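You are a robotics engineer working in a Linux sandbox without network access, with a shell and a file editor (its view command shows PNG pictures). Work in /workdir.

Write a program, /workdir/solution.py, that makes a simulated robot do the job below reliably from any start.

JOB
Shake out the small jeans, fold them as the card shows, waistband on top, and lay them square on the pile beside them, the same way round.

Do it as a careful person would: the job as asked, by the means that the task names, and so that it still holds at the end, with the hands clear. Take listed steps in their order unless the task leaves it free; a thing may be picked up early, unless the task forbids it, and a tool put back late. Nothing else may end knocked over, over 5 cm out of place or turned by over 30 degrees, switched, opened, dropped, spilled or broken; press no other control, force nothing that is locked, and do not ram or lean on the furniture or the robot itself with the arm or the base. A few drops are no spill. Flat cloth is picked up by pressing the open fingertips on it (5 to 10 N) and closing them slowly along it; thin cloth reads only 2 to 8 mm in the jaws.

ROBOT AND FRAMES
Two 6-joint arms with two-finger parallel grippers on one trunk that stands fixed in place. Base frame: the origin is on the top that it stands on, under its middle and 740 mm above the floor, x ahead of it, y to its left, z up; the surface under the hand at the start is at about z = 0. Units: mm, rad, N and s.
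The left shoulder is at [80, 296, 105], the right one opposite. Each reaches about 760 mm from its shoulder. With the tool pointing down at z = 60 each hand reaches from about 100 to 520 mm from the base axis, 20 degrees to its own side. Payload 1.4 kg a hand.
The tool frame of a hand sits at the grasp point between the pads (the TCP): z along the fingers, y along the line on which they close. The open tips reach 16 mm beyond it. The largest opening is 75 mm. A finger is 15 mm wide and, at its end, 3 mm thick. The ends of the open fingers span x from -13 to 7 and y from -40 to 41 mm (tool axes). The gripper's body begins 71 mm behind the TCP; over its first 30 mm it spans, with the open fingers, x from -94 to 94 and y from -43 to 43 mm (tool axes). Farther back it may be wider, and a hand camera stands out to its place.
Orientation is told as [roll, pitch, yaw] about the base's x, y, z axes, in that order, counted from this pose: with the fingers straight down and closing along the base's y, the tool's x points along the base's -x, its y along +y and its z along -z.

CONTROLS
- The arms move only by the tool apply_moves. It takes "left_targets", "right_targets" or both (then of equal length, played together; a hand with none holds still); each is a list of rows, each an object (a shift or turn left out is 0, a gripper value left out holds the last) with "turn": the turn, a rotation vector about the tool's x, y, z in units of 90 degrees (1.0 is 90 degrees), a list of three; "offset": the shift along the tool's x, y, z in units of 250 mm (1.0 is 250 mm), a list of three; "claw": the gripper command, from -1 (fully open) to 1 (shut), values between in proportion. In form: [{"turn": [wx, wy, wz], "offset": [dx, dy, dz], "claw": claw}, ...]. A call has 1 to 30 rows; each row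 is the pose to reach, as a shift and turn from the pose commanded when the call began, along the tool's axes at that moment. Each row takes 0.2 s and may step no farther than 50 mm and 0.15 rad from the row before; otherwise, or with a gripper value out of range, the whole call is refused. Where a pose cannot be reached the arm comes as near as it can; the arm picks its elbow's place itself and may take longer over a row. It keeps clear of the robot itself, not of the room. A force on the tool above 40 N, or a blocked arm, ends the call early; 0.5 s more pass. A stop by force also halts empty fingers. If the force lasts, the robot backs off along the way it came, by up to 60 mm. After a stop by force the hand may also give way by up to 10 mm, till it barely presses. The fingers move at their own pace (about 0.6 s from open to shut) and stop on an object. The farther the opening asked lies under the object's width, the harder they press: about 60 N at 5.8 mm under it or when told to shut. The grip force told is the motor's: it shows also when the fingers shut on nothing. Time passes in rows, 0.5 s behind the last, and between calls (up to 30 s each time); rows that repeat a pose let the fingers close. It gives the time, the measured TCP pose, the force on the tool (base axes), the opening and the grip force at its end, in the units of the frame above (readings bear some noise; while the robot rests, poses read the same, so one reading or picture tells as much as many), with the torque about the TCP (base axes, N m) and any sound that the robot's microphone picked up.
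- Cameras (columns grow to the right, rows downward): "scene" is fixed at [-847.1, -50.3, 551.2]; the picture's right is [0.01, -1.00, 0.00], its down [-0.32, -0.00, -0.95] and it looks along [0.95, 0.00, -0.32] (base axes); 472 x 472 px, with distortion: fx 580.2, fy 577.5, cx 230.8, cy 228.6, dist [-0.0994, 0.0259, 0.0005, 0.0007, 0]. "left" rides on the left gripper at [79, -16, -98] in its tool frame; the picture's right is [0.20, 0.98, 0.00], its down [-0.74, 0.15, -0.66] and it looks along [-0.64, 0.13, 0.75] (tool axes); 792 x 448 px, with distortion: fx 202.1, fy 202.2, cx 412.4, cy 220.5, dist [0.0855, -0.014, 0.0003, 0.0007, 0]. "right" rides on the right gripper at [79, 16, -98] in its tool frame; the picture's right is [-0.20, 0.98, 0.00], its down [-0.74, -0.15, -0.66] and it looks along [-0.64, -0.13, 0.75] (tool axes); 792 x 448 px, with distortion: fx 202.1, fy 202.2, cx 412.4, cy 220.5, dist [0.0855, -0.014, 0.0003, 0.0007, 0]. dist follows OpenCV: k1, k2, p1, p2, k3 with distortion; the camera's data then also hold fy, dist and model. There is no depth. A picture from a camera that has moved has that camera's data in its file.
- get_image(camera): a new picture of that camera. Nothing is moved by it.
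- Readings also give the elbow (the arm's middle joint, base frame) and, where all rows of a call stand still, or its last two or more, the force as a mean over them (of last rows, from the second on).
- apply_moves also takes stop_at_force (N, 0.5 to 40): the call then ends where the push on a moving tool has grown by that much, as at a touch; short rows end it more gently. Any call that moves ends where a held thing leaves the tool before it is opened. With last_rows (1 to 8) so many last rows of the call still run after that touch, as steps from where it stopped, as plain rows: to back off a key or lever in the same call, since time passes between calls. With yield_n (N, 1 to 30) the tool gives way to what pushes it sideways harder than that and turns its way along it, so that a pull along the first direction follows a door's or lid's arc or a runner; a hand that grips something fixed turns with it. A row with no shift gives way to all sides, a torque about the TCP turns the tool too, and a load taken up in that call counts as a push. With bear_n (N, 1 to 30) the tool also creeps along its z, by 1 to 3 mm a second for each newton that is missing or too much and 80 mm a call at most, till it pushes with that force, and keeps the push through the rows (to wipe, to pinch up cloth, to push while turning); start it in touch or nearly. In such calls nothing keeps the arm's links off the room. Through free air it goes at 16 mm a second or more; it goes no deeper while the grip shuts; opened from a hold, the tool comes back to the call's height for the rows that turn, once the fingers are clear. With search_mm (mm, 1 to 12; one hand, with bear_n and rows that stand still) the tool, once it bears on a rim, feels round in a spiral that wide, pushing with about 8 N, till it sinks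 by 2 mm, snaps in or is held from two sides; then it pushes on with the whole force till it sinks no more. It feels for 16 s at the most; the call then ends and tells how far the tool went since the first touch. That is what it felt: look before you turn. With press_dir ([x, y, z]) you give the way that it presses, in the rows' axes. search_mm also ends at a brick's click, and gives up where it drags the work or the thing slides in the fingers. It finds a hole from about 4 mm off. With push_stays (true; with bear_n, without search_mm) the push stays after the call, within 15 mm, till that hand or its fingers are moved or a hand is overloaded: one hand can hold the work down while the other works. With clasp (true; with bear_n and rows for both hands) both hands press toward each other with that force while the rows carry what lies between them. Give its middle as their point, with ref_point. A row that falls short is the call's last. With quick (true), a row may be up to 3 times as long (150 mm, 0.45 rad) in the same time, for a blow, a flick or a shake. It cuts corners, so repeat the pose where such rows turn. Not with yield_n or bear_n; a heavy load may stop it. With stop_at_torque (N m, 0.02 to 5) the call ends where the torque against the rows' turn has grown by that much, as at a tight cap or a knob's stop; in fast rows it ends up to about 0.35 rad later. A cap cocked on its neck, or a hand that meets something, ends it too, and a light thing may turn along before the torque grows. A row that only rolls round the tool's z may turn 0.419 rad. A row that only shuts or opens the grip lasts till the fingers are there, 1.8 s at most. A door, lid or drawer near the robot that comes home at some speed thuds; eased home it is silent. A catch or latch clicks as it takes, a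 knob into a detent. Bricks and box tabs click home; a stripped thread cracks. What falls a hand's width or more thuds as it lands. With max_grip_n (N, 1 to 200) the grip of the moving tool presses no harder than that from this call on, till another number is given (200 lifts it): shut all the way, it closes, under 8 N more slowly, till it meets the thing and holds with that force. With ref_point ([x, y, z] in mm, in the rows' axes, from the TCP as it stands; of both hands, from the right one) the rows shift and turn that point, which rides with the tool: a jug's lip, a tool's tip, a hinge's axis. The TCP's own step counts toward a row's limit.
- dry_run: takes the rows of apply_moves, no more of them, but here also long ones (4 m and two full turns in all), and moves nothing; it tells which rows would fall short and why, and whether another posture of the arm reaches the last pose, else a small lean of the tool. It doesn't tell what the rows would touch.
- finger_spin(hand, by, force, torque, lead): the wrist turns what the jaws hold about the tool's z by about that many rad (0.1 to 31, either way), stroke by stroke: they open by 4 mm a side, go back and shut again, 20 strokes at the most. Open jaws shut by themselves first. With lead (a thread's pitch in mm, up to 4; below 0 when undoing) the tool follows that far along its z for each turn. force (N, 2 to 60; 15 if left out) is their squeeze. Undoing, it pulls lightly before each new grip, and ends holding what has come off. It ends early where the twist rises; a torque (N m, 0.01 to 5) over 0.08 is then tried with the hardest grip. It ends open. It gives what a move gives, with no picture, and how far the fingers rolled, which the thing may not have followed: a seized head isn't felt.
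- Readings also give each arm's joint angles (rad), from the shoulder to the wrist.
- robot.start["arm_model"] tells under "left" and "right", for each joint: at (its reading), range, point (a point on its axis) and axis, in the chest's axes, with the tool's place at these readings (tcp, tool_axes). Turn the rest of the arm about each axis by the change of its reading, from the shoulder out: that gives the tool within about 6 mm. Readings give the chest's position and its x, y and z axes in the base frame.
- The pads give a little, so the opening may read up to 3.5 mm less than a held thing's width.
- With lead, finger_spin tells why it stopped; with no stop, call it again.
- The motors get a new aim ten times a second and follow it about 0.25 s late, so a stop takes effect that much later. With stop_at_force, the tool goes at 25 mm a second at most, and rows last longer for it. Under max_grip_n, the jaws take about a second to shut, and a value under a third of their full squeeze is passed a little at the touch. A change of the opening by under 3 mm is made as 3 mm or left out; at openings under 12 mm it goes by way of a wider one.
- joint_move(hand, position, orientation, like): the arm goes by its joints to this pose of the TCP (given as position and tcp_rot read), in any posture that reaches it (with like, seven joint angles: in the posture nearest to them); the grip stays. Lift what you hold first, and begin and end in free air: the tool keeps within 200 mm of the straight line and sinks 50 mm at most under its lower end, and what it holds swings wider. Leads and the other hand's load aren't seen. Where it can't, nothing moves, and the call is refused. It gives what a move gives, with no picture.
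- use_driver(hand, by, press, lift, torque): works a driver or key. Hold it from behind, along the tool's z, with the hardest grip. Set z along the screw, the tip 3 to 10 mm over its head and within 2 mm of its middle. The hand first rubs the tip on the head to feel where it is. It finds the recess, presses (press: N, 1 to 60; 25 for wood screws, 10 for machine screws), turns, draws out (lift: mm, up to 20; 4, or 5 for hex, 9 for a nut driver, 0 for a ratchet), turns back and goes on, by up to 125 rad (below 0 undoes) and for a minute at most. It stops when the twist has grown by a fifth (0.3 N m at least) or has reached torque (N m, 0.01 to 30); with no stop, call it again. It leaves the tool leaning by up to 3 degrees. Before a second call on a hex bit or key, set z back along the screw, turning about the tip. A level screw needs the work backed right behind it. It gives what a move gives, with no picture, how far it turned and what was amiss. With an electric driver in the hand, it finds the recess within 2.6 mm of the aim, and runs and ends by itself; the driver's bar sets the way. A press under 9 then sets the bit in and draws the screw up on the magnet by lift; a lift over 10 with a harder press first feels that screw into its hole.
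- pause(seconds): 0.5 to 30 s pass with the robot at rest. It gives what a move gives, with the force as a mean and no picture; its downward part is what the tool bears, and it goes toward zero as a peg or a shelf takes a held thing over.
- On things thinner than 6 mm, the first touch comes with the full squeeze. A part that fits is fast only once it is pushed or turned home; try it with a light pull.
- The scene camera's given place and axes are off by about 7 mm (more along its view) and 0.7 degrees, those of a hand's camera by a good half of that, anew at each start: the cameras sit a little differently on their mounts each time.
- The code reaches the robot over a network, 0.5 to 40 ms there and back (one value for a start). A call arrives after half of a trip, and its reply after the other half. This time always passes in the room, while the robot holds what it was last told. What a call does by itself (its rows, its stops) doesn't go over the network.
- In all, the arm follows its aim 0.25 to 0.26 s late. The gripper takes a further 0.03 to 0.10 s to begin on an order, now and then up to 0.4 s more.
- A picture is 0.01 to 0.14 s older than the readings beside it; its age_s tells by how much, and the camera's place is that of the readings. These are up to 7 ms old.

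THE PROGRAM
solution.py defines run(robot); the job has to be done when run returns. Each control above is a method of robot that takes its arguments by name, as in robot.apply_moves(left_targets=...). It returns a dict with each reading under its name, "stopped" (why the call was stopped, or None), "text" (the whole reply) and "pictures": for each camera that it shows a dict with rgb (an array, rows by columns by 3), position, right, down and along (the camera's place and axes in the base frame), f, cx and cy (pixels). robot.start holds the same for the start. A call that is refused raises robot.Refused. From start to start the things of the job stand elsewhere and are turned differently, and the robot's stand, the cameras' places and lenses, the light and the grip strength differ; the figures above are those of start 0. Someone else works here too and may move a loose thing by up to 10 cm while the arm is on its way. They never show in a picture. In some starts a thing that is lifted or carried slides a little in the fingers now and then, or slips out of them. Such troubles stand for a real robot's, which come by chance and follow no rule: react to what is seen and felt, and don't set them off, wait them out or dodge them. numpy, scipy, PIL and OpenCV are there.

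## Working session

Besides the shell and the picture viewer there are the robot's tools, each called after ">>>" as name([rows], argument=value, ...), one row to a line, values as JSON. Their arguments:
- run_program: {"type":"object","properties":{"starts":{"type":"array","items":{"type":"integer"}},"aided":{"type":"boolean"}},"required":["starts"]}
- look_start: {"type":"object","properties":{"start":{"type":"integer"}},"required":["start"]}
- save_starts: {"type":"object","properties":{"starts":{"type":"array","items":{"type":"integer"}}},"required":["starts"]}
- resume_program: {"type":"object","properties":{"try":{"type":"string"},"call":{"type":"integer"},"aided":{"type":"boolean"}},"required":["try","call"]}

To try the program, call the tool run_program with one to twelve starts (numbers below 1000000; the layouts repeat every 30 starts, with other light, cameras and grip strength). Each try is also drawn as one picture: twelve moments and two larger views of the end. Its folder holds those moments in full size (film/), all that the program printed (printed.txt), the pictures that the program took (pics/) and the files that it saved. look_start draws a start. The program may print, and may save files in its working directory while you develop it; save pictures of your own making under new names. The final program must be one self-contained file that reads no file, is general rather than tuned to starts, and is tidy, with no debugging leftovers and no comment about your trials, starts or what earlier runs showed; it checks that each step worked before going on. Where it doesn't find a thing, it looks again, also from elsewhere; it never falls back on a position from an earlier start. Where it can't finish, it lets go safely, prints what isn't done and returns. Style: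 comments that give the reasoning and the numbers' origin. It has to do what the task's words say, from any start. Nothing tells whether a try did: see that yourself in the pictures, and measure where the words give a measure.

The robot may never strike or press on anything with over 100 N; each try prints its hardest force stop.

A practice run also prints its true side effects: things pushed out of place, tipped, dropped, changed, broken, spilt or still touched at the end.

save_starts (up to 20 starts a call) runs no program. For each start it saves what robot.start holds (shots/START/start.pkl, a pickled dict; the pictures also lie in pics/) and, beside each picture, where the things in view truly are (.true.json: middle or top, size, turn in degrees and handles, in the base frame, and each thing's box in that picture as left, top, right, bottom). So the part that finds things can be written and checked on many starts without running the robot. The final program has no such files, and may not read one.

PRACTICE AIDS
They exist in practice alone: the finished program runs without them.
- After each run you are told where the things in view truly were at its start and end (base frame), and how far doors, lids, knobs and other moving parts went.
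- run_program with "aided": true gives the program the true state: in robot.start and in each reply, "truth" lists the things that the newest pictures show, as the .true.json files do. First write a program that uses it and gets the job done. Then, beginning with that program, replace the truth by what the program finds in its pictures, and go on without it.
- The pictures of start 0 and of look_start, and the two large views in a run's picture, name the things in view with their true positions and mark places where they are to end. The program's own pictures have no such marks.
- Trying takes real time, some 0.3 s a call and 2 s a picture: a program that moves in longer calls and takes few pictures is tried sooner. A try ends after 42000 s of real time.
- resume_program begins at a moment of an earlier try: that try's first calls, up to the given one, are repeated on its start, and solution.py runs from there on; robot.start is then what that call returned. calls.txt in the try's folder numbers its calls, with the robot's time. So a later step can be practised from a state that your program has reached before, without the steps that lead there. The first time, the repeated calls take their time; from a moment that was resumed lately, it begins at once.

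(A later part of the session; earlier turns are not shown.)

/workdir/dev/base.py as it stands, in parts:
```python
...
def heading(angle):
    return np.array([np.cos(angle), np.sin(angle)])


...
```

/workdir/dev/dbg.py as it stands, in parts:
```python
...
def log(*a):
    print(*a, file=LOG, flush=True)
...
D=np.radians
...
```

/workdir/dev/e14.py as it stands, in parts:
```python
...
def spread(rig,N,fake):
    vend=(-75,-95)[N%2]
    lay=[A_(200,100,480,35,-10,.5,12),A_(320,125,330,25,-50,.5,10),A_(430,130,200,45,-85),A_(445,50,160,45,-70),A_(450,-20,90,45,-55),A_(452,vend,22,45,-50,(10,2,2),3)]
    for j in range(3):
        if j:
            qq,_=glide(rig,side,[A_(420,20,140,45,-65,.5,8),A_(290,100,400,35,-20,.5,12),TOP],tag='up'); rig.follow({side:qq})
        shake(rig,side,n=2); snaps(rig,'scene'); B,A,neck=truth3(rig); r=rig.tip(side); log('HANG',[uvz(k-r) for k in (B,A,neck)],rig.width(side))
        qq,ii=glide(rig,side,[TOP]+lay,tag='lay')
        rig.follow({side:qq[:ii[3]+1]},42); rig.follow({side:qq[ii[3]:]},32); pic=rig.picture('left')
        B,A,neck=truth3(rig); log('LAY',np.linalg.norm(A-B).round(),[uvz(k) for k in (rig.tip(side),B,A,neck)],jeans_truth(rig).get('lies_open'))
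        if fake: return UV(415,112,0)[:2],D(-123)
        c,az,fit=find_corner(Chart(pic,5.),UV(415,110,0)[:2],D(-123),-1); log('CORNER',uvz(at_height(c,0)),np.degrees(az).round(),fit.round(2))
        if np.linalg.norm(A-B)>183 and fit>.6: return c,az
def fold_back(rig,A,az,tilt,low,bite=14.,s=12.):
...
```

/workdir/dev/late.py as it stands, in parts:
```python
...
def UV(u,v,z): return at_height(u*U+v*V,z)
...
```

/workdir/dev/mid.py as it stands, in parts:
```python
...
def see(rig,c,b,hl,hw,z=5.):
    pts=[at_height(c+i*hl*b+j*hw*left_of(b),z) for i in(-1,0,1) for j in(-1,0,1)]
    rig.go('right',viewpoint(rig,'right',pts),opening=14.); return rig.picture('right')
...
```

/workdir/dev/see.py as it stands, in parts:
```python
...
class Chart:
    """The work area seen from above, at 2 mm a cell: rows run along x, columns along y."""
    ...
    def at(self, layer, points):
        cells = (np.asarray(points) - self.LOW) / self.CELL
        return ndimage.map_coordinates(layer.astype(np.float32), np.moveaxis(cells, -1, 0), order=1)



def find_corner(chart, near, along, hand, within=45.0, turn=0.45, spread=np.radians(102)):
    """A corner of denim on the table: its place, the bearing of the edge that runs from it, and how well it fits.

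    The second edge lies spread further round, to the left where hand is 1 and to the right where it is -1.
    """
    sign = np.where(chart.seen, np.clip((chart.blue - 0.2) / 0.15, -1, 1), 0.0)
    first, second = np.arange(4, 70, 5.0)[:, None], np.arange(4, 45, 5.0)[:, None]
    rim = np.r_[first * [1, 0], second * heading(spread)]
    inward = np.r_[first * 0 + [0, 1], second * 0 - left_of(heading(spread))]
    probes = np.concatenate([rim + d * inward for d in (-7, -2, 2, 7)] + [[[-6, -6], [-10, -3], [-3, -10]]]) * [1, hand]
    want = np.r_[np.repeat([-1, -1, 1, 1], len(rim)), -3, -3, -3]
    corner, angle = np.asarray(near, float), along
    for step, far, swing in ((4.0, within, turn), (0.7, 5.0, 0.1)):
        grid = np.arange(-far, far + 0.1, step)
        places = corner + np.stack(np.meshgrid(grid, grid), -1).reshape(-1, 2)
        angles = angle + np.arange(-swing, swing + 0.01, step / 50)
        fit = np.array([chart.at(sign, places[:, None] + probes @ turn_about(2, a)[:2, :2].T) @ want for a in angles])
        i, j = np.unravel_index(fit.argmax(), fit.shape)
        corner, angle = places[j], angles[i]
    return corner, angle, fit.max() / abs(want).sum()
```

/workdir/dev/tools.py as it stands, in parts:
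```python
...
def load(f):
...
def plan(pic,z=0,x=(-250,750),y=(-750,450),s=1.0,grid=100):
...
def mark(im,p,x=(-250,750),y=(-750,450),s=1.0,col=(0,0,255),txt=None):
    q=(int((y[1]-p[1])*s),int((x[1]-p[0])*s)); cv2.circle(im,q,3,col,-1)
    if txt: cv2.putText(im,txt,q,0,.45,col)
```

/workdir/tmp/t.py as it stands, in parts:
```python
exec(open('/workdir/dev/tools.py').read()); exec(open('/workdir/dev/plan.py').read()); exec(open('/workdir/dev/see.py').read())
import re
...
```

```bash
cd /workdir; head -20 dev/late.py; cat dev/mid.py dev/tools.py dev/grid.py dev/crops.py dev/mont.py dev/dry.sh dev/fake.py dev/mk.sh
```

```text
U=heading(D(-45)); V=heading(D(45)); RISE=D(33)
def UV(u,v,z): return at_height(u*U+v*V,z)
def H3(az): return at_height(heading(az),0)
def frame(z,x):
    z=unit(z); x=unit(x-(x@z)*z); return np.stack([x,np.cross(z,x),z],1)
def flip_for(out,l):
    return np.eye(3) if facing(bearing(out))[:2,0]@l>0 else HALF_TURN
def hand_free(rig,side):
    b,r=rig.balls(side); return b[4:],r[4:]
def truth3(rig):
    t=jeans_truth(rig); return [np.array(c,float) for c in t['own_corners'][2:]+[t['neck']]]
def both(rig,right,left,step=45.,opening=10.):
    """knots of both hands, played together"""
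    P={s:[np.r_[k[0][0],np.broadcast_to(k[0][2],3),k[0][3]]] for s,k in zip(SIDES,(left,right))}; T={'left':[left[0][1]],'right':[right[0][1]]}; idx=[0]
    for j in range(1,len(right)):
        seg={'left':left[j-1:j+1],'right':right[j-1:j+1]}
        n=max(1,int(round(max(max(np.linalg.norm(b[0]-a[0])/step,np.linalg.norm(rotvec(a[1].T@b[1]))/.4) for a,b in seg.values()))))
        for s,(a,b) in seg.items():
            pa,pb=P[s][-1],np.r_[b[0],np.broadcast_to(b[2],3),b[3]]; r=rotvec(a[1].T@b[1])

side='right'; loose=(.6,.1,.2)
def peel(rig,H,th):
    g=H([317,-105]); a=th+D(102); c=H([190,-90]); e=H([215,-400])
    q,i=route(rig,side,start_knots(g,6,a)+[K(c,300,a,0,loose,10),K((c+e)/2,220,a-.6,0,loose,15),K(e,45,a-1.2,0,loose,10),K(e,130,a-1.2,0,loose,15)])
    pinch(rig,side,q); rig.follow({side:q[:i[-2]+1]},40); let_go(rig,side,q[i[-2]+1:],50)
def see(rig,c,b,hl,hw,z=5.):
    pts=[at_height(c+i*hl*b+j*hw*left_of(b),z) for i in(-1,0,1) for j in(-1,0,1)]
    rig.go('right',viewpoint(rig,'right',pts),opening=14.); return rig.picture('right')
def edge_fit(ch,c,w,n,lo,hi):
    pts=ch.POINTS[ch.denim]; s,t=(pts-c)@w,(pts-c)@n; keep=(t>-40)&(t<30); s,t=s[keep],t[keep]
    bins=np.arange(lo,hi,5.); top=np.array([t[abs(s-x)<2.5].max(initial=-70) for x in bins]); ok=top>-70
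    if ok.sum()<5: return c,w,n
    f=least_squares(lambda x:x[0]+x[1]*bins[ok]-top[ok],[0,0],loss='soft_l1',f_scale=1.5).x; log(' edge',f.round(2),top.round())
    return c+f[0]*n,unit(w+f[1]*n),unit(n-f[1]*w)
def band_of(rig,fake):
    t=jeans_truth(rig); c=np.array(t['own_corners'][2][:2]); neck=np.array(t['neck'][:2]); w=unit(neck-c); n=-left_of(w)
    w=unit(neck+14*n-c); n=-left_of(w); pic=see(rig,c+70*w-30*n,w,110,60)
    rig.chart=Chart(pic,8.); return (c,w,n) if fake else edge_fit(rig.chart,c,w,n,12,85)
def zlays(rig,variants,w=-5.,below=28.,lean=RISE,length=608.):
    m,v=rig.room.pile[:2]; top=rig.room.pile[4]; u=-left_of(v); az=bearing(u); T=lambda t,z,s=0:at_height(m+v*t+u*(w+s),top+z); hang=length-below; rad=230-below
    C=lambda roll=0:pointing(az,0,D(roll)); W=(4,20,4); G=turn_about(1,lean)
    rig.go('left',watch(rig,'left',(430,-420,300),np.array([190,20,470.])),opening=14.); shake(rig,'right',n=2); snaps(rig,'scene','left')
    arc=lambda a:(T(-112+rad*np.sin(D(a)),24+rad*np.cos(D(a))),pointing(az,D(-22*a/90),D(-a*.9)),(3,6,3),1.5)
    for j,(dip,turn,drop) in enumerate(variants):
        r=tip_of('right',rig.aim['right'])
        K=[(r+10*UP,pointing(D(-10)),.3,8)] if j==0 else [(arc(50)[0]+30*UP,arc(50)[1],.5,8),(T(-20,330),C(),1,8),(T(-60,hang+30),C(),1,8)]
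        K+=[(T(-180,hang+20),C(),W,3),(T(-175,hang-dip),C(),W,2),(T(-50,hang-dip-8),C(),W,2),(T(turn,hang-105),C(),W,2),(T(turn-15,hang-105-drop),C(),W,2),(T(-125,rad+22),C(10),W,2),arc(15),arc(40),arc(65),arc(86)]
        back=-(K[-1][1]@G.T)[:,2]
        K+=[(K[-1][0]+back*70+8*UP,K[-1][1],(5,2,2),2),(K[-1][0]+back*100+90*UP,K[-1][1],.3,5)]
        q,i=glide(rig,'right',K,tag='zlay',grip=G); i=i[-12:]
        def tell(tag):
            snaps(rig,'left'); t=jeans_truth(rig); P=lambda k:np.round([(np.array(k[:2])-m)@v,(np.array(k[:2])-m)@u,k[2]-top]).astype(int).tolist()
            log('Z',j,tag,'tip',P(rig.tip('right')),[P(k) for k in t['own_corners']+[t['neck']]],[P(k)[:2] for k in t['corners']],t['top_z']-top)
        rig.follow({'right':q[:i[0]+1]},40); off=settle(rig,'right',tries=1); tell('hang')
        rig.follow({'right':q[i[0]:i[3]+1]+off},28); tell('hem')
        fade=np.linspace(1,.6,i[5]-i[3]+1)[:,None]; rig.follow({'right':q[i[3]:i[5]+1]+off*fade},30); tell('mid')
        fade=np.linspace(.6,.2,i[9]-i[5]+1)[:,None]; rig.follow({'right':q[i[5]:i[9]+1]+off*fade},28); tell('end'); snaps(rig,'right')
    rig.play({'right':[(rig.aim['right'],35.)]}); rig.follow({'right':q[i[9]:]+off*.2},25); tell('free')

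def nip(rig,side,edge,out,d,thick,h,rest,W0,F,force=6.,push=0.,cap=15.,tag='nip'):
    """inner fingertip presses d inside the edge on cloth this thick; the outer one lies h lower"""
    az=bearing(out); I=at_height(edge-d*out,thick); end=1.4*thick
    def at(w):
        R=facing(az,-min(np.arcsin(min(1,h/w)),D(cap))); return I+R[:,1]*w/2,R@F
    p,R=at(W0); pe,Re=at(end)
    q,i=glide(rig,side,[(p+85*UP,R,(4,1,1),4),(p+40*UP,R,20,1),(p,R,60,1),(pe,Re,30,1),(pe+45*UP,Re,5,2)]+rest,start=None,tag=tag)
    ws=np.arange(W0,0,-8.)[1:]; poses=[at(W0)]+[at(max(w+3,end)) for w in ws]
    qs,_=steer(rig.room,side,[a[0] for a in poses],[a[1] for a in poses],100,.5,q[i[2]],None,12.); c,qs=qs[0],qs[1:]
    rig.play({side:rig.way_to(side,q[0],opening=W0,floor=70)+[q[i[1]]]+[shifted(side,c,22*UP)]*2})
    off=settle(rig,side,tol=2.)
    rig.play({side:[shifted(side,c,10*UP)+off,c+off,pressed(side,c+off,-(force-1)*UP)]})
    tilt=lambda:np.degrees(np.arcsin(-fk(side,rig.joints(side))[1][2,1]*np.sign(fk(side,rig.joints(side))[1][:2,1]@out))).round(1)
    err=lambda a:np.round([(e:=rig.tip(side)-tip_of(side,a))[:2]@out,e[:2]@left_of(out),e[2]],1)
    log('  contact err',err(c),'tilt',tilt(),'F',rig.force(side)); rig.picture(side)
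    J=lambda k,a:pressed(side,shifted(side,a,fk(side,a)[1][:,0]*0.7*(-1)**k)+off,at_height(-out*push*force,-force))
    rows=[(J(k,a),w) for k,(a,w) in enumerate(zip(qs,ws))]+[(J(len(qs),qs[-1]),0.),J(len(qs)+1,qs[-1])]
    try: rig.play({side:rows})
    except Trouble as e:
        log('  trouble',e); rig.play({side:[(rows[-2][0],0.),rows[-1]]})
    log('HELD',tag,rig.width(side),'err',err(qs[-1]),'tilt',tilt()); rig.picture(side)
    return q[i[3]:],[k-i[3] for k in i[5:]]
def corner_fit(ch,c,w,n):
    pts=ch.POINTS[ch.denim]; s,t=(pts-c)@w,(pts-c)@n; s=s[(t>-15)&(t<-4)&(abs(s)<30)]
    return c+w*np.percentile(s,2) if len(s)>10 else c
def uvz(k): return np.round([k[:2]@U,k[:2]@V,k[2]]).astype(int).tolist()
import sys,json,pickle,glob,os
exec(open('/workdir/dev/base.py').read()); exec(open('/workdir/dev/vis.py').read())
np.set_printoptions(precision=2,suppress=True,linewidth=170)
def load(f):
    d=json.load(open(f[:-4]+'.json')); d={k:(np.array(v) if isinstance(v,list) else v) for k,v in d.items()}
    d['rgb']=cv2.imread(f)[:,:,::-1].copy()
    c=os.path.dirname(f)+'/../cams.pkl'
    d['camera']=f[:-4].split('_')[-1]
    if os.path.exists(c) and not f.endswith('scene.png'):
        for k,v in pickle.load(open(c,'rb')):
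            if np.abs(k-d['position']).max()<0.11: d.update(v)
    return d
def plan(pic,z=0,x=(-250,750),y=(-750,450),s=1.0,grid=100):
    X,Y=np.meshgrid(np.arange(x[1],x[0],-1/s),np.arange(y[1],y[0],-1/s),indexing='ij')
    uv=project(pic,np.stack([X,Y,np.full_like(X,z)],-1)).astype(np.float32)
    im=cv2.remap(pic['rgb'][:,:,::-1],uv[...,0],uv[...,1],cv2.INTER_CUBIC)
    if grid:
        o=im.copy()
        for gx in range(-1000,1000,grid):
            r=int((x[1]-gx)*s); cv2.line(o,(0,r),(9999,r),(0,255,255),1); cv2.putText(im,str(gx),(2,r-2),0,.4,(0,0,255)); cv2.putText(o,str(gx),(2,r-2),0,.4,(0,0,255))
            c=int((y[1]-gx)*s); cv2.line(o,(c,0),(c,9999),(0,255,255),1); cv2.putText(im,str(gx),(c+2,12),0,.4,(0,0,255)); cv2.putText(o,str(gx),(c+2,12),0,.4,(0,0,255))
        im=cv2.addWeighted(im,.7,o,.3,0)
    return im
def mark(im,p,x=(-250,750),y=(-750,450),s=1.0,col=(0,0,255),txt=None):
    q=(int((y[1]-p[1])*s),int((x[1]-p[0])*s)); cv2.circle(im,q,3,col,-1)
    if txt: cv2.putText(im,txt,q,0,.45,col)
# grid.py RUN "k1,k2,.." starts... : plan views (rows=starts, cols=k-th right picture) with truth marks. env O,S,B (box x0,x1,y0,y1),K,Z
exec(open('/workdir/dev/tools.py').read())
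run=sys.argv[1]; ks=list(map(int,sys.argv[2].split(','))); S=float(os.environ.get('S',.55)); b=list(map(int,os.environ.get('B','40,520,-520,140').split(','))); X,Y=b[:2],b[2:]
rows=[]
for s in sys.argv[3:]:
    d=glob.glob(f'/workdir/runs/{run}_*start{s}')[0]; fs=[f for f in sorted(glob.glob(d+'/pics/*right.png')) if '/000_' not in f]; L=[l for l in open(d+'/log.txt') if 'pic right' in l]; r=[]
    for k in ks:
        if not -len(fs)<=k<len(fs): r.append(np.zeros((len(np.arange(X[1],X[0],-1/S)),len(np.arange(Y[1],Y[0],-1/S)),3),np.uint8)); continue
        im=plan(load(fs[k]),z=float(os.environ.get('Z',10)),x=X,y=Y,s=S,grid=0); l=L[k]
        if '{' in l:
            t=eval(l[l.index('{'):])
            for q,c in zip(t['own_corners']+[t['neck']],[(0,255,0),(255,255,0),(0,0,255),(255,0,255),(0,255,255)]): mark(im,q,X,Y,S,c)
        cv2.putText(im,f'{s}:{k}',(5,16),0,.5,(0,0,255),2); r.append(im)
    rows.append(np.hstack(r))
K=int(os.environ.get('K',1))
while len(rows)%K: rows.append(rows[0]*0)
cv2.imwrite('/workdir/tmp/'+os.environ.get('O','a')+'.png',np.vstack([np.hstack(rows[i:i+K]) for i in range(0,len(rows),K)]))
# crops.py RUN cam "i,j,k" x0,y0,x1,y1 scale starts... : rows = starts, columns = pictures
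import sys,glob,cv2,numpy as np,os
run,cam,idx,box,sc=sys.argv[1:6]; x0,y0,x1,y1=map(int,box.split(',')); sc=float(sc); rows=[]
for s in sys.argv[6:]:
    fs=sorted(glob.glob(f'/workdir/runs/{run}_start{s}/pics/*_{cam}.png'))[1:]; r=[]
    for i in map(int,idx.split(',')):
        im=cv2.imread(fs[i])[y0:y1,x0:x1] if -len(fs)<=i<len(fs) else np.zeros((y1-y0,x1-x0,3),np.uint8)
        im=cv2.resize(im,None,fx=sc,fy=sc,interpolation=cv2.INTER_AREA if sc<1 else cv2.INTER_CUBIC); cv2.putText(im,f'{s}:{i}',(3,14),0,.5,(0,0,255),1); r.append(im)
    rows.append(np.hstack(r))
k=int(os.environ.get('K',1))
while len(rows)%k: rows.append(rows[0]*0)
cv2.imwrite('/workdir/tmp/'+os.environ.get('O','a')+'.png',np.vstack([np.hstack(rows[i:i+k]) for i in range(0,len(rows),k)]))
import sys,cv2,numpy as np
# mont.py out cols scale files...
out,cols,sc=sys.argv[1],int(sys.argv[2]),float(sys.argv[3])
ims=[]
for f in sys.argv[4:]:
    im=cv2.imread(f); im=cv2.resize(im,None,fx=sc,fy=sc,interpolation=cv2.INTER_AREA if sc<1 else cv2.INTER_CUBIC)
    cv2.putText(im,f.split('/')[-1][:-4],(4,16),0,0.5,(0,0,255),1); ims.append(im)
H=max(i.shape[0] for i in ims); W=max(i.shape[1] for i in ims)
ims=[cv2.copyMakeBorder(i,0,H-i.shape[0],0,W-i.shape[1],0) for i in ims]
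while len(ims)%cols: ims.append(np.zeros_like(ims[0]))
cv2.imwrite(out,np.vstack([np.hstack(ims[r:r+cols]) for r in range(0,len(ims),cols)]))
#!/bin/bash
# dry.sh s1 s2 : kinematic dry runs, plan lines to tmp/fN.txt
cd /workdir; for s in "$@"; do (python3 dev/fake.py $s; grep -v "move t\|pic \|^Z \|HANG\|WALL\|LAY\|contact\|HELD" tmp/fake_start$s/log.txt | cut -c1-${C:-260} > tmp/f$s.txt; grep "move t" tmp/fake_start$s/log.txt | tail -1 >> tmp/f$s.txt) & done; wait
# kinematic stand-in for the robot: checks that the program runs, no cloth
import sys,os,pickle,json,runpy,time,numpy as np
st=int(sys.argv[1]); d=f'/workdir/tmp/fake_start{st}'; os.makedirs(d,exist_ok=True); os.chdir(d)
G=runpy.run_path('/workdir/solution.py')
OLD=runpy.run_path('/workdir/dev/base_v1.py')
class Fake:
    class Refused(Exception): pass
    def __init__(s):
        s.start=pickle.load(open(f'/workdir/shots/{st%30}/start.pkl','rb')); T={}
        for c in('scene','left','right'):
            for t in json.load(open(f'/workdir/shots/{st%30}/pics/000_{c}.true.json'))['things']: T[t['name'],t['centre'][2]]=t
        s.start['truth']=list(T.values()); s.s=dict(s.start)
    def apply_moves(s,quick=False,**k):
        s.s=dict(s.s); txt=''
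        for side in('left','right'):
            rows=k.get(side+'_targets')
            if not rows: continue
            p0=np.array(s.s[side+'_position']); R0=G['rpy'](*s.s[side+'_tcp_rot'])
            pp,RR=p0,R0; assert len(rows)<=30
            for i,r in enumerate(rows):
                p=p0+R0@np.array(r['offset'])*250; R=R0@G['rotmat'](np.array(r['turn'])*np.pi/2); q,m=OLD['ik'](side,p,R)
                if m<-0.02: txt+=f' reach {side} {i} {m:.2f}'
                k3=3 if quick else 1
                assert np.linalg.norm(p-pp)<=50*k3 and np.linalg.norm(G['rotvec'](RR.T@R))<=.15*k3,(i,np.linalg.norm(p-pp),np.linalg.norm(G['rotvec'](RR.T@R)))
                pp,RR=p,R
            g=1 if side=='right' else -1
            s.s[side+'_position']=p; s.s[side+'_tcp_rot']=G['Rotation'].from_matrix(R@G['TOOL_DOWN']).as_euler('xyz')
            s.s[side+'_joint angles']=[g*q[0],q[1],0,q[2]+np.pi/2,q[3]+np.pi/2,g*q[4]+np.pi/2,g*q[5]]; s.s[side+'_gripper_width']=max(8,round(37.5*(1-r['claw'])))
            n=len(rows)
        s.s['t']=round(s.s['t']+n*.2+.5,1); s.s['text']=txt; return s.s
    def get_image(s,camera): return {'pictures':{camera:s.start['pictures'][camera]},'truth':s.start['truth']}
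    def pause(s,seconds): return s.s
G['run'](Fake())
#!/bin/bash
# usage: mk.sh part1 part2 ... -> solution.py
cd /workdir/dev; cat "$@" > ../solution.py; python3 -m py_compile ../solution.py
```

```bash
cd /workdir; cat > tmp/v.py <<'E'
exec(open('/workdir/dev/tools.py').read()); exec(open('/workdir/dev/see.py').read())
U=heading(-np.pi/4);V=heading(np.pi/4); ims=[]
for s in (8,42,78,112,248,282,318,190):
    d=f'/workdir/runs/019_start{s}'; L=[l for l in open(d+'/log.txt') if l[:4]=='LAY ']; j=[l[4] for l in L].index('3')
    fs=sorted(glob.glob(d+'/pics/*_left.png'))[5:]; p=load(fs[3*j+2]); c,az,fit=find_corner(Chart(p,5.),415*U+110*V,np.radians(-123),-1); T=eval(L[j][L[j].index('['):L[j].rindex(']')+1]); print(s,round(c@U),round(c@V),np.degrees(az).round(),fit.round(2),T,p['position'].round())
    X,Y=(150,500),(-450,0); im=plan(p,5,X,Y,1.,0); mark(im,c,X,Y,1.,(0,255,0)); mark(im,T[2][0]*U+T[2][1]*V,X,Y,1.,(255,0,255)); ims.append(im)
cv2.imwrite('/workdir/tmp/a.png',np.vstack([np.hstack(ims[:4]),np.hstack(ims[4:])]))
E
python3 tmp/v.py
```

```text
8 400 126 -122.0 0.38 [[450, -75, 23], [462, -76, 25], [405, 114, 3], [436, 27, 9]] [231. 194. 433.]
42 426 123 -128.0 0.43 [[450, -75, 23], [460, -79, 34], [426, 110, 3], [448, 21, 15]] [230. 189. 432.]
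78 436 116 -131.0 0.32 [[449, -74, 22], [449, -77, 36], [412, 110, 2], [441, 30, 16]] [229. 191. 432.]
112 408 124 -133.0 0.38 [[447, -74, 22], [455, -78, 33], [422, 122, 4], [441, 15, 10]] [229. 189. 431.]
248 434 112 -131.0 0.26 [[452, -76, 22], [465, -77, 29], [409, 98, 1], [443, 25, 9]] [233. 191. 431.]
282 407 118 -124.0 0.37 [[449, -76, 24], [459, -77, 28], [409, 106, 2], [435, 19, 11]] [228. 192. 432.]
318 447 120 -135.0 0.55 [[449, -73, 21], [448, -76, 34], [418, 121, 4], [441, 32, 19]] [224. 185. 431.]
190 447 118 -131.0 0.51 [[448, -72, 24], [453, -70, 28], [422, 117, 4], [438, 21, 11]] [230. 192. 431.]
```

View /workdir/tmp/a.png

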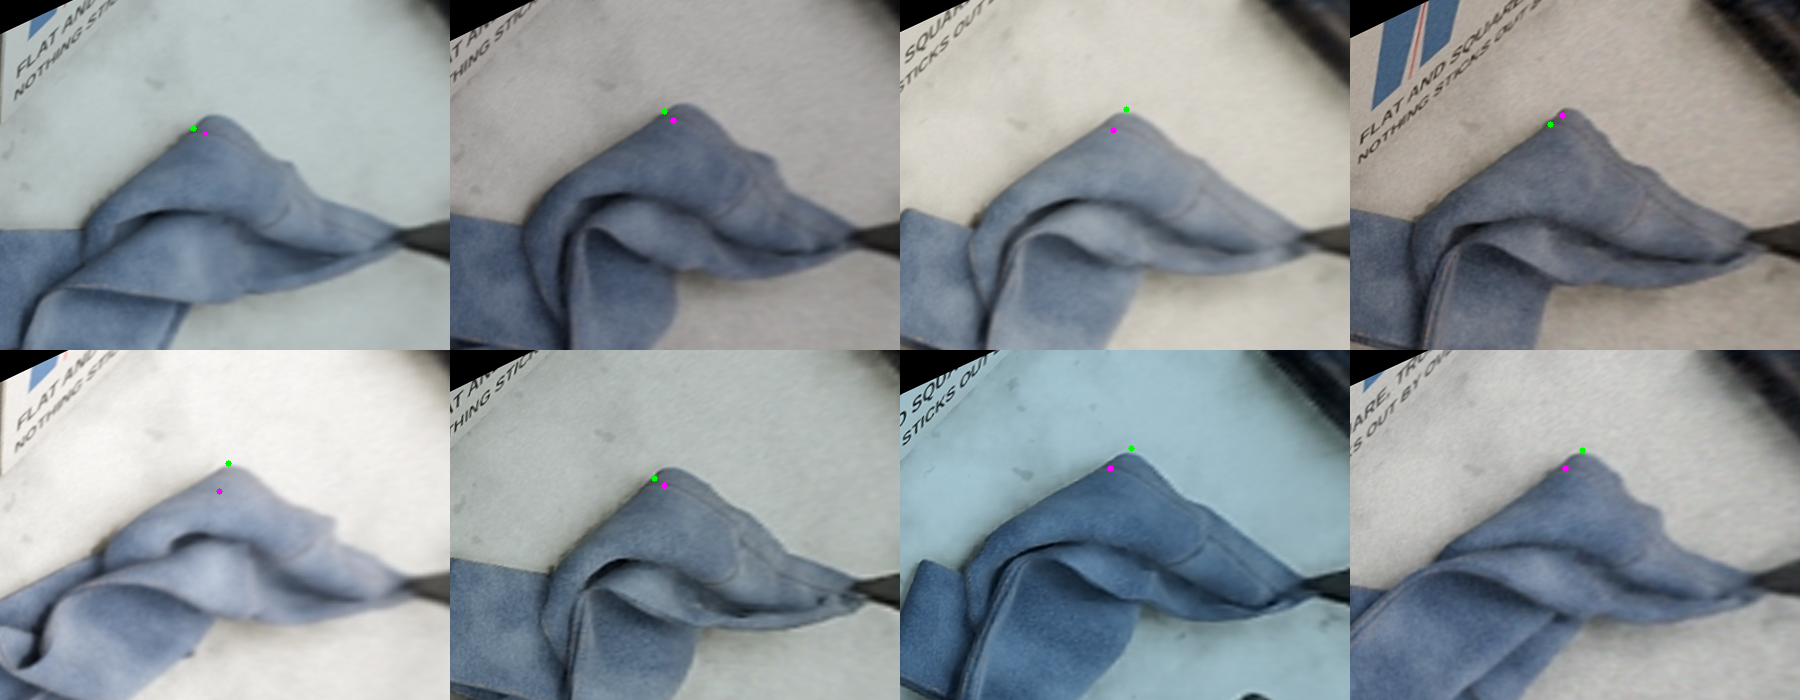

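```bash
cd /workdir; cat > tmp/v.py <<'E'
exec(open('/workdir/dev/tools.py').read()); exec(open('/workdir/dev/see.py').read())
U=heading(-np.pi/4);V=heading(np.pi/4); ims=[]
for s in (8,42,78,112,248,282,318,190):
    d=f'/workdir/runs/019_start{s}'; L=[l for l in open(d+'/log.txt') if l[:4]=='LAY ']; j=[l[4] for l in L].index('3')
    fs=sorted(glob.glob(d+'/pics/*_left.png'))[5:]; p=load(fs[3*j+2]); ch=Chart(p,13.); c,az,fit=find_corner(ch,415*U+110*V,np.radians(-123),-1); T=eval(L[j][L[j].index('['):L[j].rindex(']')+1]); A=T[2][0]*U+T[2][1]*V
    print(s,round(c@U),round(c@V),np.degrees(az).round(),fit.round(2),T[2],ch.at(ch.blue,A+np.array([[-20,0],[-40,0],[-30,10],[30,0],[30,30]])), np.log(ch.at(ch.rgb.sum(-1),A+np.array([[-20,0],[-40,0],[-30,10],[30,0],[30,30]]))))
E
python3 - <<'E'
import re
s=open('/workdir/dev/see.py').read()
s=s.replace("np.clip((chart.blue - 0.2) / 0.15, -1, 1)","np.clip((chart.blue - 0.11) / 0.07, -1, 1)")
open('/workdir/dev/see.py','w').write(s)
E
python3 tmp/v.py
```

```text
8 419 126 -128.0 0.68 [405, 114, 3] [ 0.28  0.25  0.32  0.   -0.  ] [5.88 5.93 5.8  6.35 6.34]
42 443 119 -135.0 0.75 [426, 110, 3] [ 0.29  0.27  0.3   0.   -0.  ] [5.73 5.78 5.69 6.23 6.22]
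78 429 120 -131.0 0.58 [412, 110, 2] [0.21 0.22 0.22 0.   0.01] [6.05 6.07 6.04 6.42 6.44]
112 425 124 -132.0 0.68 [422, 122, 4] [0.2  0.25 0.3  0.01 0.  ] [5.79 5.75 5.69 6.26 6.25]
248 428 116 -131.0 0.49 [409, 98, 1] [ 0.2   0.25  0.22  0.   -0.  ] [6.25 6.06 6.23 6.58 6.56]
282 423 121 -126.0 0.69 [409, 106, 2] [0.23 0.25 0.27 0.01 0.01] [5.86 5.9  5.81 6.31 6.31]
318 440 125 -134.0 0.86 [418, 121, 4] [0.36 0.33 0.35 0.   0.  ] [5.71 5.78 5.68 6.3  6.32]
190 442 121 -134.0 0.78 [422, 117, 4] [ 0.38  0.33  0.42  0.01 -0.  ] [5.82 5.94 5.73 6.37 6.38]
```

```bash
cd /workdir; python3 - <<'E'
s=open('/workdir/dev/e14.py').read()
s=s.replace("find_corner(Chart(pic,5.),UV(415,110,0)[:2],D(-123),-1)","find_corner(Chart(pic,13.),UV(420,112,0)[:2],D(-128),-1)")
s=s.replace("if np.linalg.norm(A-B)>183 and fit>.6: return c,az","if np.linalg.norm(A-B)>180 and fit>.4: return A[:2]+3*U,D(-126)")
open('/workdir/dev/e14.py','w').write(s)
E
bash dev/mk.sh base.py plan.py arm.py vis.py see.py view.py cal.py dbg.py late.py mid.py e14.py; bash dev/dry.sh 8 112; cat tmp/f112.txt | tail -20
```

```text
calibration right 480 0.01 [-0. -0.  0. -0.  0. -0.] [ 0.  0. -0.] [-0. -0. -0.] [-0. -0.  0.  0.  0.  0.]
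calibration left 300 0.02 [ 0. -0.  0. -0. -0. -0.] [ 0. -0. -0.] [-0. -0. -0.] [ 0. -0. -0. -0. -0.  0.]
 plan 2.8 tip err [0, 0, 0, 0, 1, 0, 0] x err [0, 0, 2, 17, 20, 2, 6] tilt [0, 0, 1, 34, 19, -8, -2]
  hover err [-0.  0.  0.] dq [ 0. -0.  0. -0. -0.  0.]
 watch 0.0 [-1.28 -0.75  0.32 -0.61 -0.19  2.  ] [229. 187. 429.]
 view [ 0.2   0.06  0.4  -0.87 -0.8   1.06] [4.15] [ 285. -122.  258.]
 plan B right 1.9 tip err [0, 0, 0, 0, 0, 0, 0, 0] axes err [[3, 3, 4], [0, 0, 0], [0, 0, 0], [1, 1, 1], [0, 1, 1], [6, 4, 5], [9, 7, 10], [12, 6, 14]]
 plan lay right 3.2 tip err [0, 0, 0, 0, 0, 0, 0] axes err [[11, 6, 12], [13, 10, 16], [6, 5, 3], [3, 16, 16], [0, 3, 3], [2, 5, 5], [1, 8, 8]]
 plan back right 1.6 tip err [0, 0, 0, 0, 0, 0, 0, 0] axes err [[2, 2, 2], [0, 11, 11], [1, 8, 8], [0, 4, 4], [0, 0, 0], [0, 0, 0], [1, 3, 3], [4, 2, 5]]
OVER [[406, 96, 12], [321, 120, 8], [204, 105, 2], [246, 180, 3]] aim [406, 96, 12]
 view [-0.03 -0.07  0.06 -0.41 -0.42  1.16] [3.91] [ 315. -171.  336.]
HALVED 10.0 -117.0 [[321, 120, 8], [204, 105, 2], [246, 180, 3]]
 plan both right 2.6 tip err [0, 0, 0, 0, 0, 0, 0, 0] axes err [[3, 2, 4], [0, 0, 0], [0, 0, 1], [2, 2, 3], [4, 2, 4], [14, 17, 9], [7, 1, 7], [2, 2, 2]]
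 watch 0.0 [-1.59 -0.01 -0.19 -0.98 -0.78  1.74] [190.  20. 470.]
 plan zlay right 4.8 tip err [0, 0, 0, 0, 0, 0, 0, 0, 0, 0, 0, 0, 0] axes err [[1, 5, 5], [5, 1, 6], [2, 1, 3], [1, 0, 1], [2, 2, 3], [0, 1, 1], [4, 3, 4], [2, 2, 2], [0, 1, 1], [2, 2, 2], [8, 7, 5], [3, 3, 3], [5, 8, 7]]
 plan zlay right 5.8 tip err [0, 0, 0, 0, 0, 0, 0, 0, 0, 0, 0, 0, 0, 0, 0] axes err [[11, 10, 5], [9, 6, 7], [11, 4, 12], [4, 2, 5], [1, 2, 2], [2, 0, 2], [2, 2, 3], [1, 1, 1], [4, 3, 4], [2, 2, 2], [0, 1, 1], [2, 2, 2], [8, 7, 5], [3, 3, 3], [5, 8, 7]]
 view [-0.99  0.3  -0.84 -0.41 -0.91  1.38] [3.42] [ 327. -471.  516.]
END {'name': 'small jeans', 'centre': [228.0, -111.0, 19.0], 'corners': [[79.0, -7.0, 20.0], [234.0, -402.0, 10.0], [333.0, -368.0, 9.0], [286.0, 3.0, 30.0]], 'top_z': 74.0, 'own_corners': [[234.0, -402.0, 10.0], [323.0, -138.0, 5.0], [312.0, -142.0, 8.0], [21
79 move t 129.5 wall 26 | tip [420, -539, 437] F [-0.6, 0.0, -0.7] w 14.0 
```

>>> run_program(starts=[8,42,78,112,144,175,190,210,248,282,318,352], aided=true)

```text
start 8: the program ran to its end; ended at 158 s after 86 calls; force stops 0; side effects: none; picture: runs/020_start8/film.png
truly, at the start (base frame, mm): small jeans middle [217.0, -124.0, 19.0], its own corners (two of the hem, then the upper outer ends) [[230.0, -415.0, 10.0], [313.0, -148.0, 5.0], [301.0, -153.0, 8.0], [206.0, -82.0, 2.0]], the middle of its top edge [288.0, -58.0, 3.0], 39% lying open; folded small jeans middle [529.0, -516.0, 64.0], turned -45.0 degrees; folded small jeans middle [520.0, -519.0, 39.0], turned -44.0 degrees; jeans folding card middle [588.0, -82.0, 133.0], turned -44.0 degrees; folded small jeans middle [531.0, -516.0, 13.0], turned -46.0 degrees
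truly, at the end (base frame, mm): small jeans middle [512.0, -553.0, 91.0], its own corners (two of the hem, then the upper outer ends) [[436.0, -605.0, 29.0], [366.0, -631.0, 5.0], [504.0, -477.0, 101.0], [615.0, -443.0, 124.0]], the middle of its top edge [515.0, -478.0, 102.0], 25% lying open; folded small jeans middle [529.0, -516.0, 64.0], turned -45.0 degrees; folded small jeans middle [520.0, -519.0, 39.0], turned -44.0 degrees; folded small jeans middle [531.0, -516.0, 13.0], turned -46.0 degrees; jeans folding card middle [588.0, -82.0, 133.0], turned -44.0 degrees

start 42: the program ran to its end; ended at 153 s after 86 calls; force stops 0; side effects: none; picture: runs/020_start42/film.png
truly, at the start (base frame, mm): small jeans middle [217.0, -128.0, 19.0], its own corners (two of the hem, then the upper outer ends) [[225.0, -419.0, 10.0], [312.0, -153.0, 5.0], [301.0, -158.0, 8.0], [207.0, -86.0, 2.0]], the middle of its top edge [290.0, -63.0, 3.0], 39% lying open; folded small jeans middle [529.0, -516.0, 64.0], turned -45.0 degrees; folded small jeans middle [520.0, -519.0, 39.0], turned -44.0 degrees; folded small jeans middle [531.0, -516.0, 13.0], turned -46.0 degrees; jeans folding card middle [578.0, -46.0, 133.0], turned -45.0 degrees
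truly, at the end (base frame, mm): small jeans middle [506.0, -536.0, 88.0], its own corners (two of the hem, then the upper outer ends) [[473.0, -656.0, 27.0], [374.0, -625.0, 2.0], [609.0, -582.0, 83.0], [602.0, -427.0, 91.0]], the middle of its top edge [609.0, -470.0, 111.0], 25% lying open; folded small jeans middle [529.0, -516.0, 64.0], turned -45.0 degrees

start 78: the program ran to its end; ended at 162 s after 89 calls; force stops 0; side effects: none; picture: runs/020_start78/film.png
truly, at the start (base frame, mm): small jeans middle [207.0, -163.0, 19.0], its own corners (two of the hem, then the upper outer ends) [[234.0, -453.0, 10.0], [304.0, -182.0, 5.0], [293.0, -188.0, 8.0], [194.0, -122.0, 2.0]], the middle of its top edge [275.0, -94.0, 3.0], 39% lying open; folded small jeans middle [494.0, -481.0, 64.0], turned -45.0 degrees; folded small jeans middle [484.0, -484.0, 39.0], turned -44.0 degrees; folded small jeans middle [495.0, -481.0, 13.0], turned -46.0 degrees; jeans folding card middle [532.0, -3.0, 133.0], turned -45.0 degrees
truly, at the end (base frame, mm): small jeans middle [475.0, -517.0, 86.0], its own corners (two of the hem, then the upper outer ends) [[345.0, -529.0, 24.0], [363.0, -668.0, 9.0], [450.0, -616.0, 109.0], [588.0, -437.0, 121.0]], the middle of its top edge [521.0, -538.0, 114.0], 26% lying open; folded small jeans middle [494.0, -481.0, 64.0], turned -45.0 degrees; folded small jeans middle [484.0, -484.0, 39.0], turned -44.0 degrees; folded small jeans middle [495.0, -481.0, 13.0], turned -46.0 degrees; jeans folding card middle [532.0, -3.0, 133.0], turned -45.0 degrees

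start 112: the program ran to its end; ended at 171 s after 92 calls; force stops 0; side effects: none; picture: runs/020_start112/film.png
truly, at the start (base frame, mm): small jeans middle [228.0, -111.0, 19.0], its own corners (two of the hem, then the upper outer ends) [[234.0, -402.0, 10.0], [323.0, -138.0, 5.0], [312.0, -142.0, 8.0], [219.0, -70.0, 2.0]], the middle of its top edge [301.0, -47.0, 3.0], 39% lying open; folded small jeans middle [494.0, -481.0, 64.0], turned -45.0 degrees; folded small jeans middle [484.0, -484.0, 39.0], turned -44.0 degrees; jeans folding card middle [532.0, -91.0, 133.0], turned -49.0 degrees; folded small jeans middle [495.0, -481.0, 13.0], turned -46.0 degrees
truly, at the end (base frame, mm): small jeans middle [482.0, -509.0, 89.0], its own corners (two of the hem, then the upper outer ends) [[340.0, -526.0, 40.0], [369.0, -657.0, 6.0], [426.0, -561.0, 151.0], [575.0, -470.0, 124.0]], the middle of its top edge [479.0, -540.0, 139.0], 28% lying open; folded small jeans middle [494.0, -481.0, 64.0], turned -45.0 degrees; folded small jeans middle [484.0, -484.0, 39.0], turned -44.0 degrees; folded small jeans middle [495.0, -481.0, 13.0], turned -46.0 degrees

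start 144: the program ran to its end; ended at 158 s after 88 calls; force stops 0; side effects: none; picture: runs/020_start144/film.png
truly, at the start (base frame, mm): small jeans middle [217.0, -162.0, 19.0], its own corners (two of the hem, then the upper outer ends) [[269.0, -448.0, 10.0], [316.0, -172.0, 5.0], [305.0, -179.0, 8.0], [201.0, -122.0, 2.0]], the middle of its top edge [279.0, -87.0, 3.0], 39% lying open; folded small jeans middle [494.0, -481.0, 64.0], turned -45.0 degrees; jeans folding card middle [530.0, -110.0, 133.0], turned -50.0 degrees; folded small jeans middle [484.0, -484.0, 39.0], turned -44.0 degrees; folded small jeans middle [495.0, -481.0, 13.0], turned -46.0 degrees
truly, at the end (base frame, mm): small jeans middle [454.0, -512.0, 91.0], its own corners (two of the hem, then the upper outer ends) [[420.0, -596.0, 12.0], [386.0, -560.0, 1.0], [514.0, -488.0, 99.0], [575.0, -436.0, 98.0]], the middle of its top edge [472.0, -489.0, 121.0], 23% lying open; folded small jeans middle [494.0, -481.0, 64.0], turned -45.0 degrees; folded small jeans middle [484.0, -484.0, 39.0], turned -44.0 degrees; folded small jeans middle [495.0, -481.0, 13.0], turned -46.0 degrees

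start 175: the program ran to its end; ended at 158 s after 85 calls; force stops 0; side effects: none; picture: runs/020_start175/film.png
truly, at the start (base frame, mm): small jeans middle [253.0, -143.0, 19.0], its own corners (two of the hem, then the upper outer ends) [[298.0, -430.0, 10.0], [351.0, -156.0, 5.0], [341.0, -162.0, 8.0], [239.0, -102.0, 2.0]], the middle of its top edge [317.0, -69.0, 3.0], 39% lying open; folded small jeans middle [494.0, -481.0, 64.0], turned -45.0 degrees; folded small jeans middle [484.0, -484.0, 39.0], turned -44.0 degrees; folded small jeans middle [495.0, -481.0, 13.0], turned -46.0 degrees; jeans folding card middle [540.0, -47.0, 133.0], turned -50.0 degrees
truly, at the end (base frame, mm): small jeans middle [465.0, -512.0, 91.0], its own corners (two of the hem, then the upper outer ends) [[352.0, -537.0, 6.0], [371.0, -664.0, 8.0], [505.0, -604.0, 113.0], [574.0, -438.0, 103.0]], the middle of its top edge [520.0, -537.0, 91.0], 26% lying open; folded small jeans middle [494.0, -481.0, 64.0], turned -45.0 degrees; folded small jeans middle [484.0, -484.0, 39.0], turned -44.0 degrees; jeans folding card middle [540.0, -47.0, 133.0], turned -50.0 degrees; folded small jeans middle [495.0, -481.0, 13.0], turned -46.0 degrees

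start 190: the program ran to its end; ended at 168 s after 86 calls; force stops 0; side effects: none; picture: runs/020_start190/film.png
truly, at the start (base frame, mm): small jeans middle [197.0, -152.0, 19.0], its own corners (two of the hem, then the upper outer ends) [[236.0, -440.0, 10.0], [295.0, -167.0, 5.0], [284.0, -173.0, 8.0], [183.0, -111.0, 2.0]], the middle of its top edge [263.0, -80.0, 3.0], 39% lying open; folded small jeans middle [494.0, -481.0, 64.0], turned -45.0 degrees; folded small jeans middle [484.0, -484.0, 39.0], turned -44.0 degrees; folded small jeans middle [495.0, -481.0, 13.0], turned -46.0 degrees; jeans folding card middle [477.0, 41.0, 133.0], turned -43.0 degrees
truly, at the end (base frame, mm): small jeans middle [465.0, -507.0, 86.0], its own corners (two of the hem, then the upper outer ends) [[329.0, -511.0, 24.0], [356.0, -534.0, 2.0], [439.0, -447.0, 97.0], [582.0, -408.0, 112.0]], the middle of its top edge [478.0, -447.0, 103.0], 27% lying open; folded small jeans middle [494.0, -481.0, 64.0], turned -45.0 degrees; folded small jeans middle [484.0, -484.0, 39.0], turned -44.0 degrees; folded small jeans middle [495.0, -481.0, 13.0], turned -46.0 degrees; jeans folding card middle [477.0, 41.0, 133.0], turned -43.0 degrees

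start 210: the program ran to its end; ended at 157 s after 85 calls; force stops 0; side effects: none; picture: runs/020_start210/film.png
truly, at the start (base frame, mm): small jeans middle [211.0, -97.0, 19.0], its own corners (two of the hem, then the upper outer ends) [[241.0, -387.0, 9.0], [308.0, -116.0, 5.0], [297.0, -121.0, 8.0], [198.0, -57.0, 2.0]], the middle of its top edge [279.0, -27.0, 3.0], 39% lying open; folded small jeans middle [459.0, -445.0, 64.0], turned -45.0 degrees; folded small jeans middle [449.0, -448.0, 39.0], turned -44.0 degrees; folded small jeans middle [460.0, -445.0, 13.0], turned -46.0 degrees; jeans folding card middle [509.0, -61.0, 133.0], turned -51.0 degrees
truly, at the end (base frame, mm): small jeans middle [434.0, -460.0, 92.0], its own corners (two of the hem, then the upper outer ends) [[317.0, -482.0, 39.0], [366.0, -605.0, 2.0], [413.0, -557.0, 128.0], [538.0, -427.0, 99.0]], the middle of its top edge [464.0, -521.0, 121.0], 26% lying open; folded small jeans middle [459.0, -445.0, 64.0], turned -45.0 degrees; folded small jeans middle [449.0, -448.0, 39.0], turned -44.0 degrees; folded small jeans middle [460.0, -445.0, 13.0], turned -46.0 degrees; jeans folding card middle [509.0, -61.0, 133.0], turned -51.0 degrees

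start 248: the program ran to its end; ended at 166 s after 87 calls; force stops 0; side effects: none; picture: runs/020_start248/film.png
truly, at the start (base frame, mm): small jeans middle [217.0, -124.0, 19.0], its own corners (two of the hem, then the upper outer ends) [[230.0, -415.0, 10.0], [313.0, -148.0, 5.0], [301.0, -153.0, 8.0], [206.0, -82.0, 2.0]], the middle of its top edge [288.0, -58.0, 3.0], 39% lying open; folded small jeans middle [529.0, -516.0, 64.0], turned -45.0 degrees; folded small jeans middle [520.0, -519.0, 39.0], turned -44.0 degrees; jeans folding card middle [588.0, -82.0, 133.0], turned -44.0 degrees; folded small jeans middle [531.0, -516.0, 13.0], turned -46.0 degrees
truly, at the end (base frame, mm): small jeans middle [521.0, -548.0, 93.0], its own corners (two of the hem, then the upper outer ends) [[451.0, -620.0, 24.0], [401.0, -686.0, 8.0], [538.0, -599.0, 126.0], [613.0, -436.0, 105.0]], the middle of its top edge [592.0, -511.0, 129.0], 23% lying open; folded small jeans middle [529.0, -516.0, 64.0], turned -45.0 degrees; folded small jeans middle [520.0, -519.0, 39.0], turned -44.0 degrees; folded small jeans middle [531.0, -516.0, 13.0], turned -46.0 degrees

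start 282: the program ran to its end; ended at 150 s after 85 calls; force stops 0; side effects: none; picture: runs/020_start282/film.png
truly, at the start (base frame, mm): small jeans middle [217.0, -128.0, 19.0], its own corners (two of the hem, then the upper outer ends) [[225.0, -419.0, 10.0], [312.0, -153.0, 5.0], [301.0, -158.0, 8.0], [207.0, -86.0, 2.0]], the middle of its top edge [290.0, -63.0, 3.0], 39% lying open; folded small jeans middle [529.0, -516.0, 64.0], turned -45.0 degrees; folded small jeans middle [520.0, -519.0, 39.0], turned -44.0 degrees; folded small jeans middle [531.0, -516.0, 13.0], turned -46.0 degrees; jeans folding card middle [578.0, -46.0, 133.0], turned -45.0 degrees
truly, at the end (base frame, mm): small jeans middle [509.0, -551.0, 94.0], its own corners (two of the hem, then the upper outer ends) [[385.0, -567.0, 34.0], [453.0, -622.0, 2.0], [518.0, -506.0, 112.0], [611.0, -443.0, 119.0]], the middle of its top edge [510.0, -498.0, 115.0], 23% lying open; folded small jeans middle [529.0, -516.0, 64.0], turned -45.0 degrees; folded small jeans middle [520.0, -519.0, 39.0], turned -44.0 degrees; folded small jeans middle [531.0, -516.0, 13.0], turned -46.0 degrees

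start 318: the program ran to its end; ended at 158 s after 88 calls; force stops 0; side effects: none; picture: runs/020_start318/film.png
truly, at the start (base frame, mm): small jeans middle [207.0, -163.0, 19.0], its own corners (two of the hem, then the upper outer ends) [[234.0, -453.0, 10.0], [304.0, -182.0, 5.0], [293.0, -188.0, 8.0], [194.0, -122.0, 2.0]], the middle of its top edge [275.0, -94.0, 3.0], 39% lying open; folded small jeans middle [494.0, -481.0, 64.0], turned -45.0 degrees; folded small jeans middle [484.0, -484.0, 39.0], turned -44.0 degrees; folded small jeans middle [495.0, -481.0, 13.0], turned -46.0 degrees; jeans folding card middle [532.0, -3.0, 133.0], turned -45.0 degrees
truly, at the end (base frame, mm): small jeans middle [464.0, -516.0, 83.0], its own corners (two of the hem, then the upper outer ends) [[366.0, -565.0, 7.0], [352.0, -659.0, 5.0], [377.0, -393.0, 88.0], [526.0, -414.0, 133.0]], the middle of its top edge [418.0, -427.0, 117.0], 31% lying open; folded small jeans middle [494.0, -481.0, 64.0], turned -45.0 degrees; folded small jeans middle [484.0, -484.0, 39.0], turned -44.0 degrees; folded small jeans middle [495.0, -481.0, 13.0], turned -46.0 degrees

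start 352: the program ran to its end; ended at 161 s after 86 calls; force stops 0; side effects: none; picture: runs/020_start352/film.png
truly, at the start (base frame, mm): small jeans middle [228.0, -111.0, 19.0], its own corners (two of the hem, then the upper outer ends) [[234.0, -402.0, 10.0], [323.0, -138.0, 5.0], [312.0, -142.0, 8.0], [219.0, -70.0, 2.0]], the middle of its top edge [301.0, -47.0, 3.0], 39% lying open; folded small jeans middle [494.0, -481.0, 64.0], turned -45.0 degrees; folded small jeans middle [484.0, -484.0, 39.0], turned -44.0 degrees; jeans folding card middle [532.0, -91.0, 133.0], turned -49.0 degrees; folded small jeans middle [495.0, -481.0, 13.0], turned -46.0 degrees
truly, at the end (base frame, mm): small jeans middle [475.0, -512.0, 89.0], its own corners (two of the hem, then the upper outer ends) [[344.0, -547.0, 21.0], [372.0, -668.0, 9.0], [453.0, -583.0, 141.0], [563.0, -451.0, 112.0]], the middle of its top edge [491.0, -547.0, 132.0], 27% lying open; folded small jeans middle [494.0, -481.0, 64.0], turned -45.0 degrees; folded small jeans middle [484.0, -484.0, 39.0], turned -44.0 degrees; folded small jeans middle [495.0, -481.0, 13.0], turned -46.0 degrees; jeans folding card middle [532.0, -91.0, 133.0], turned -49.0 degrees
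```

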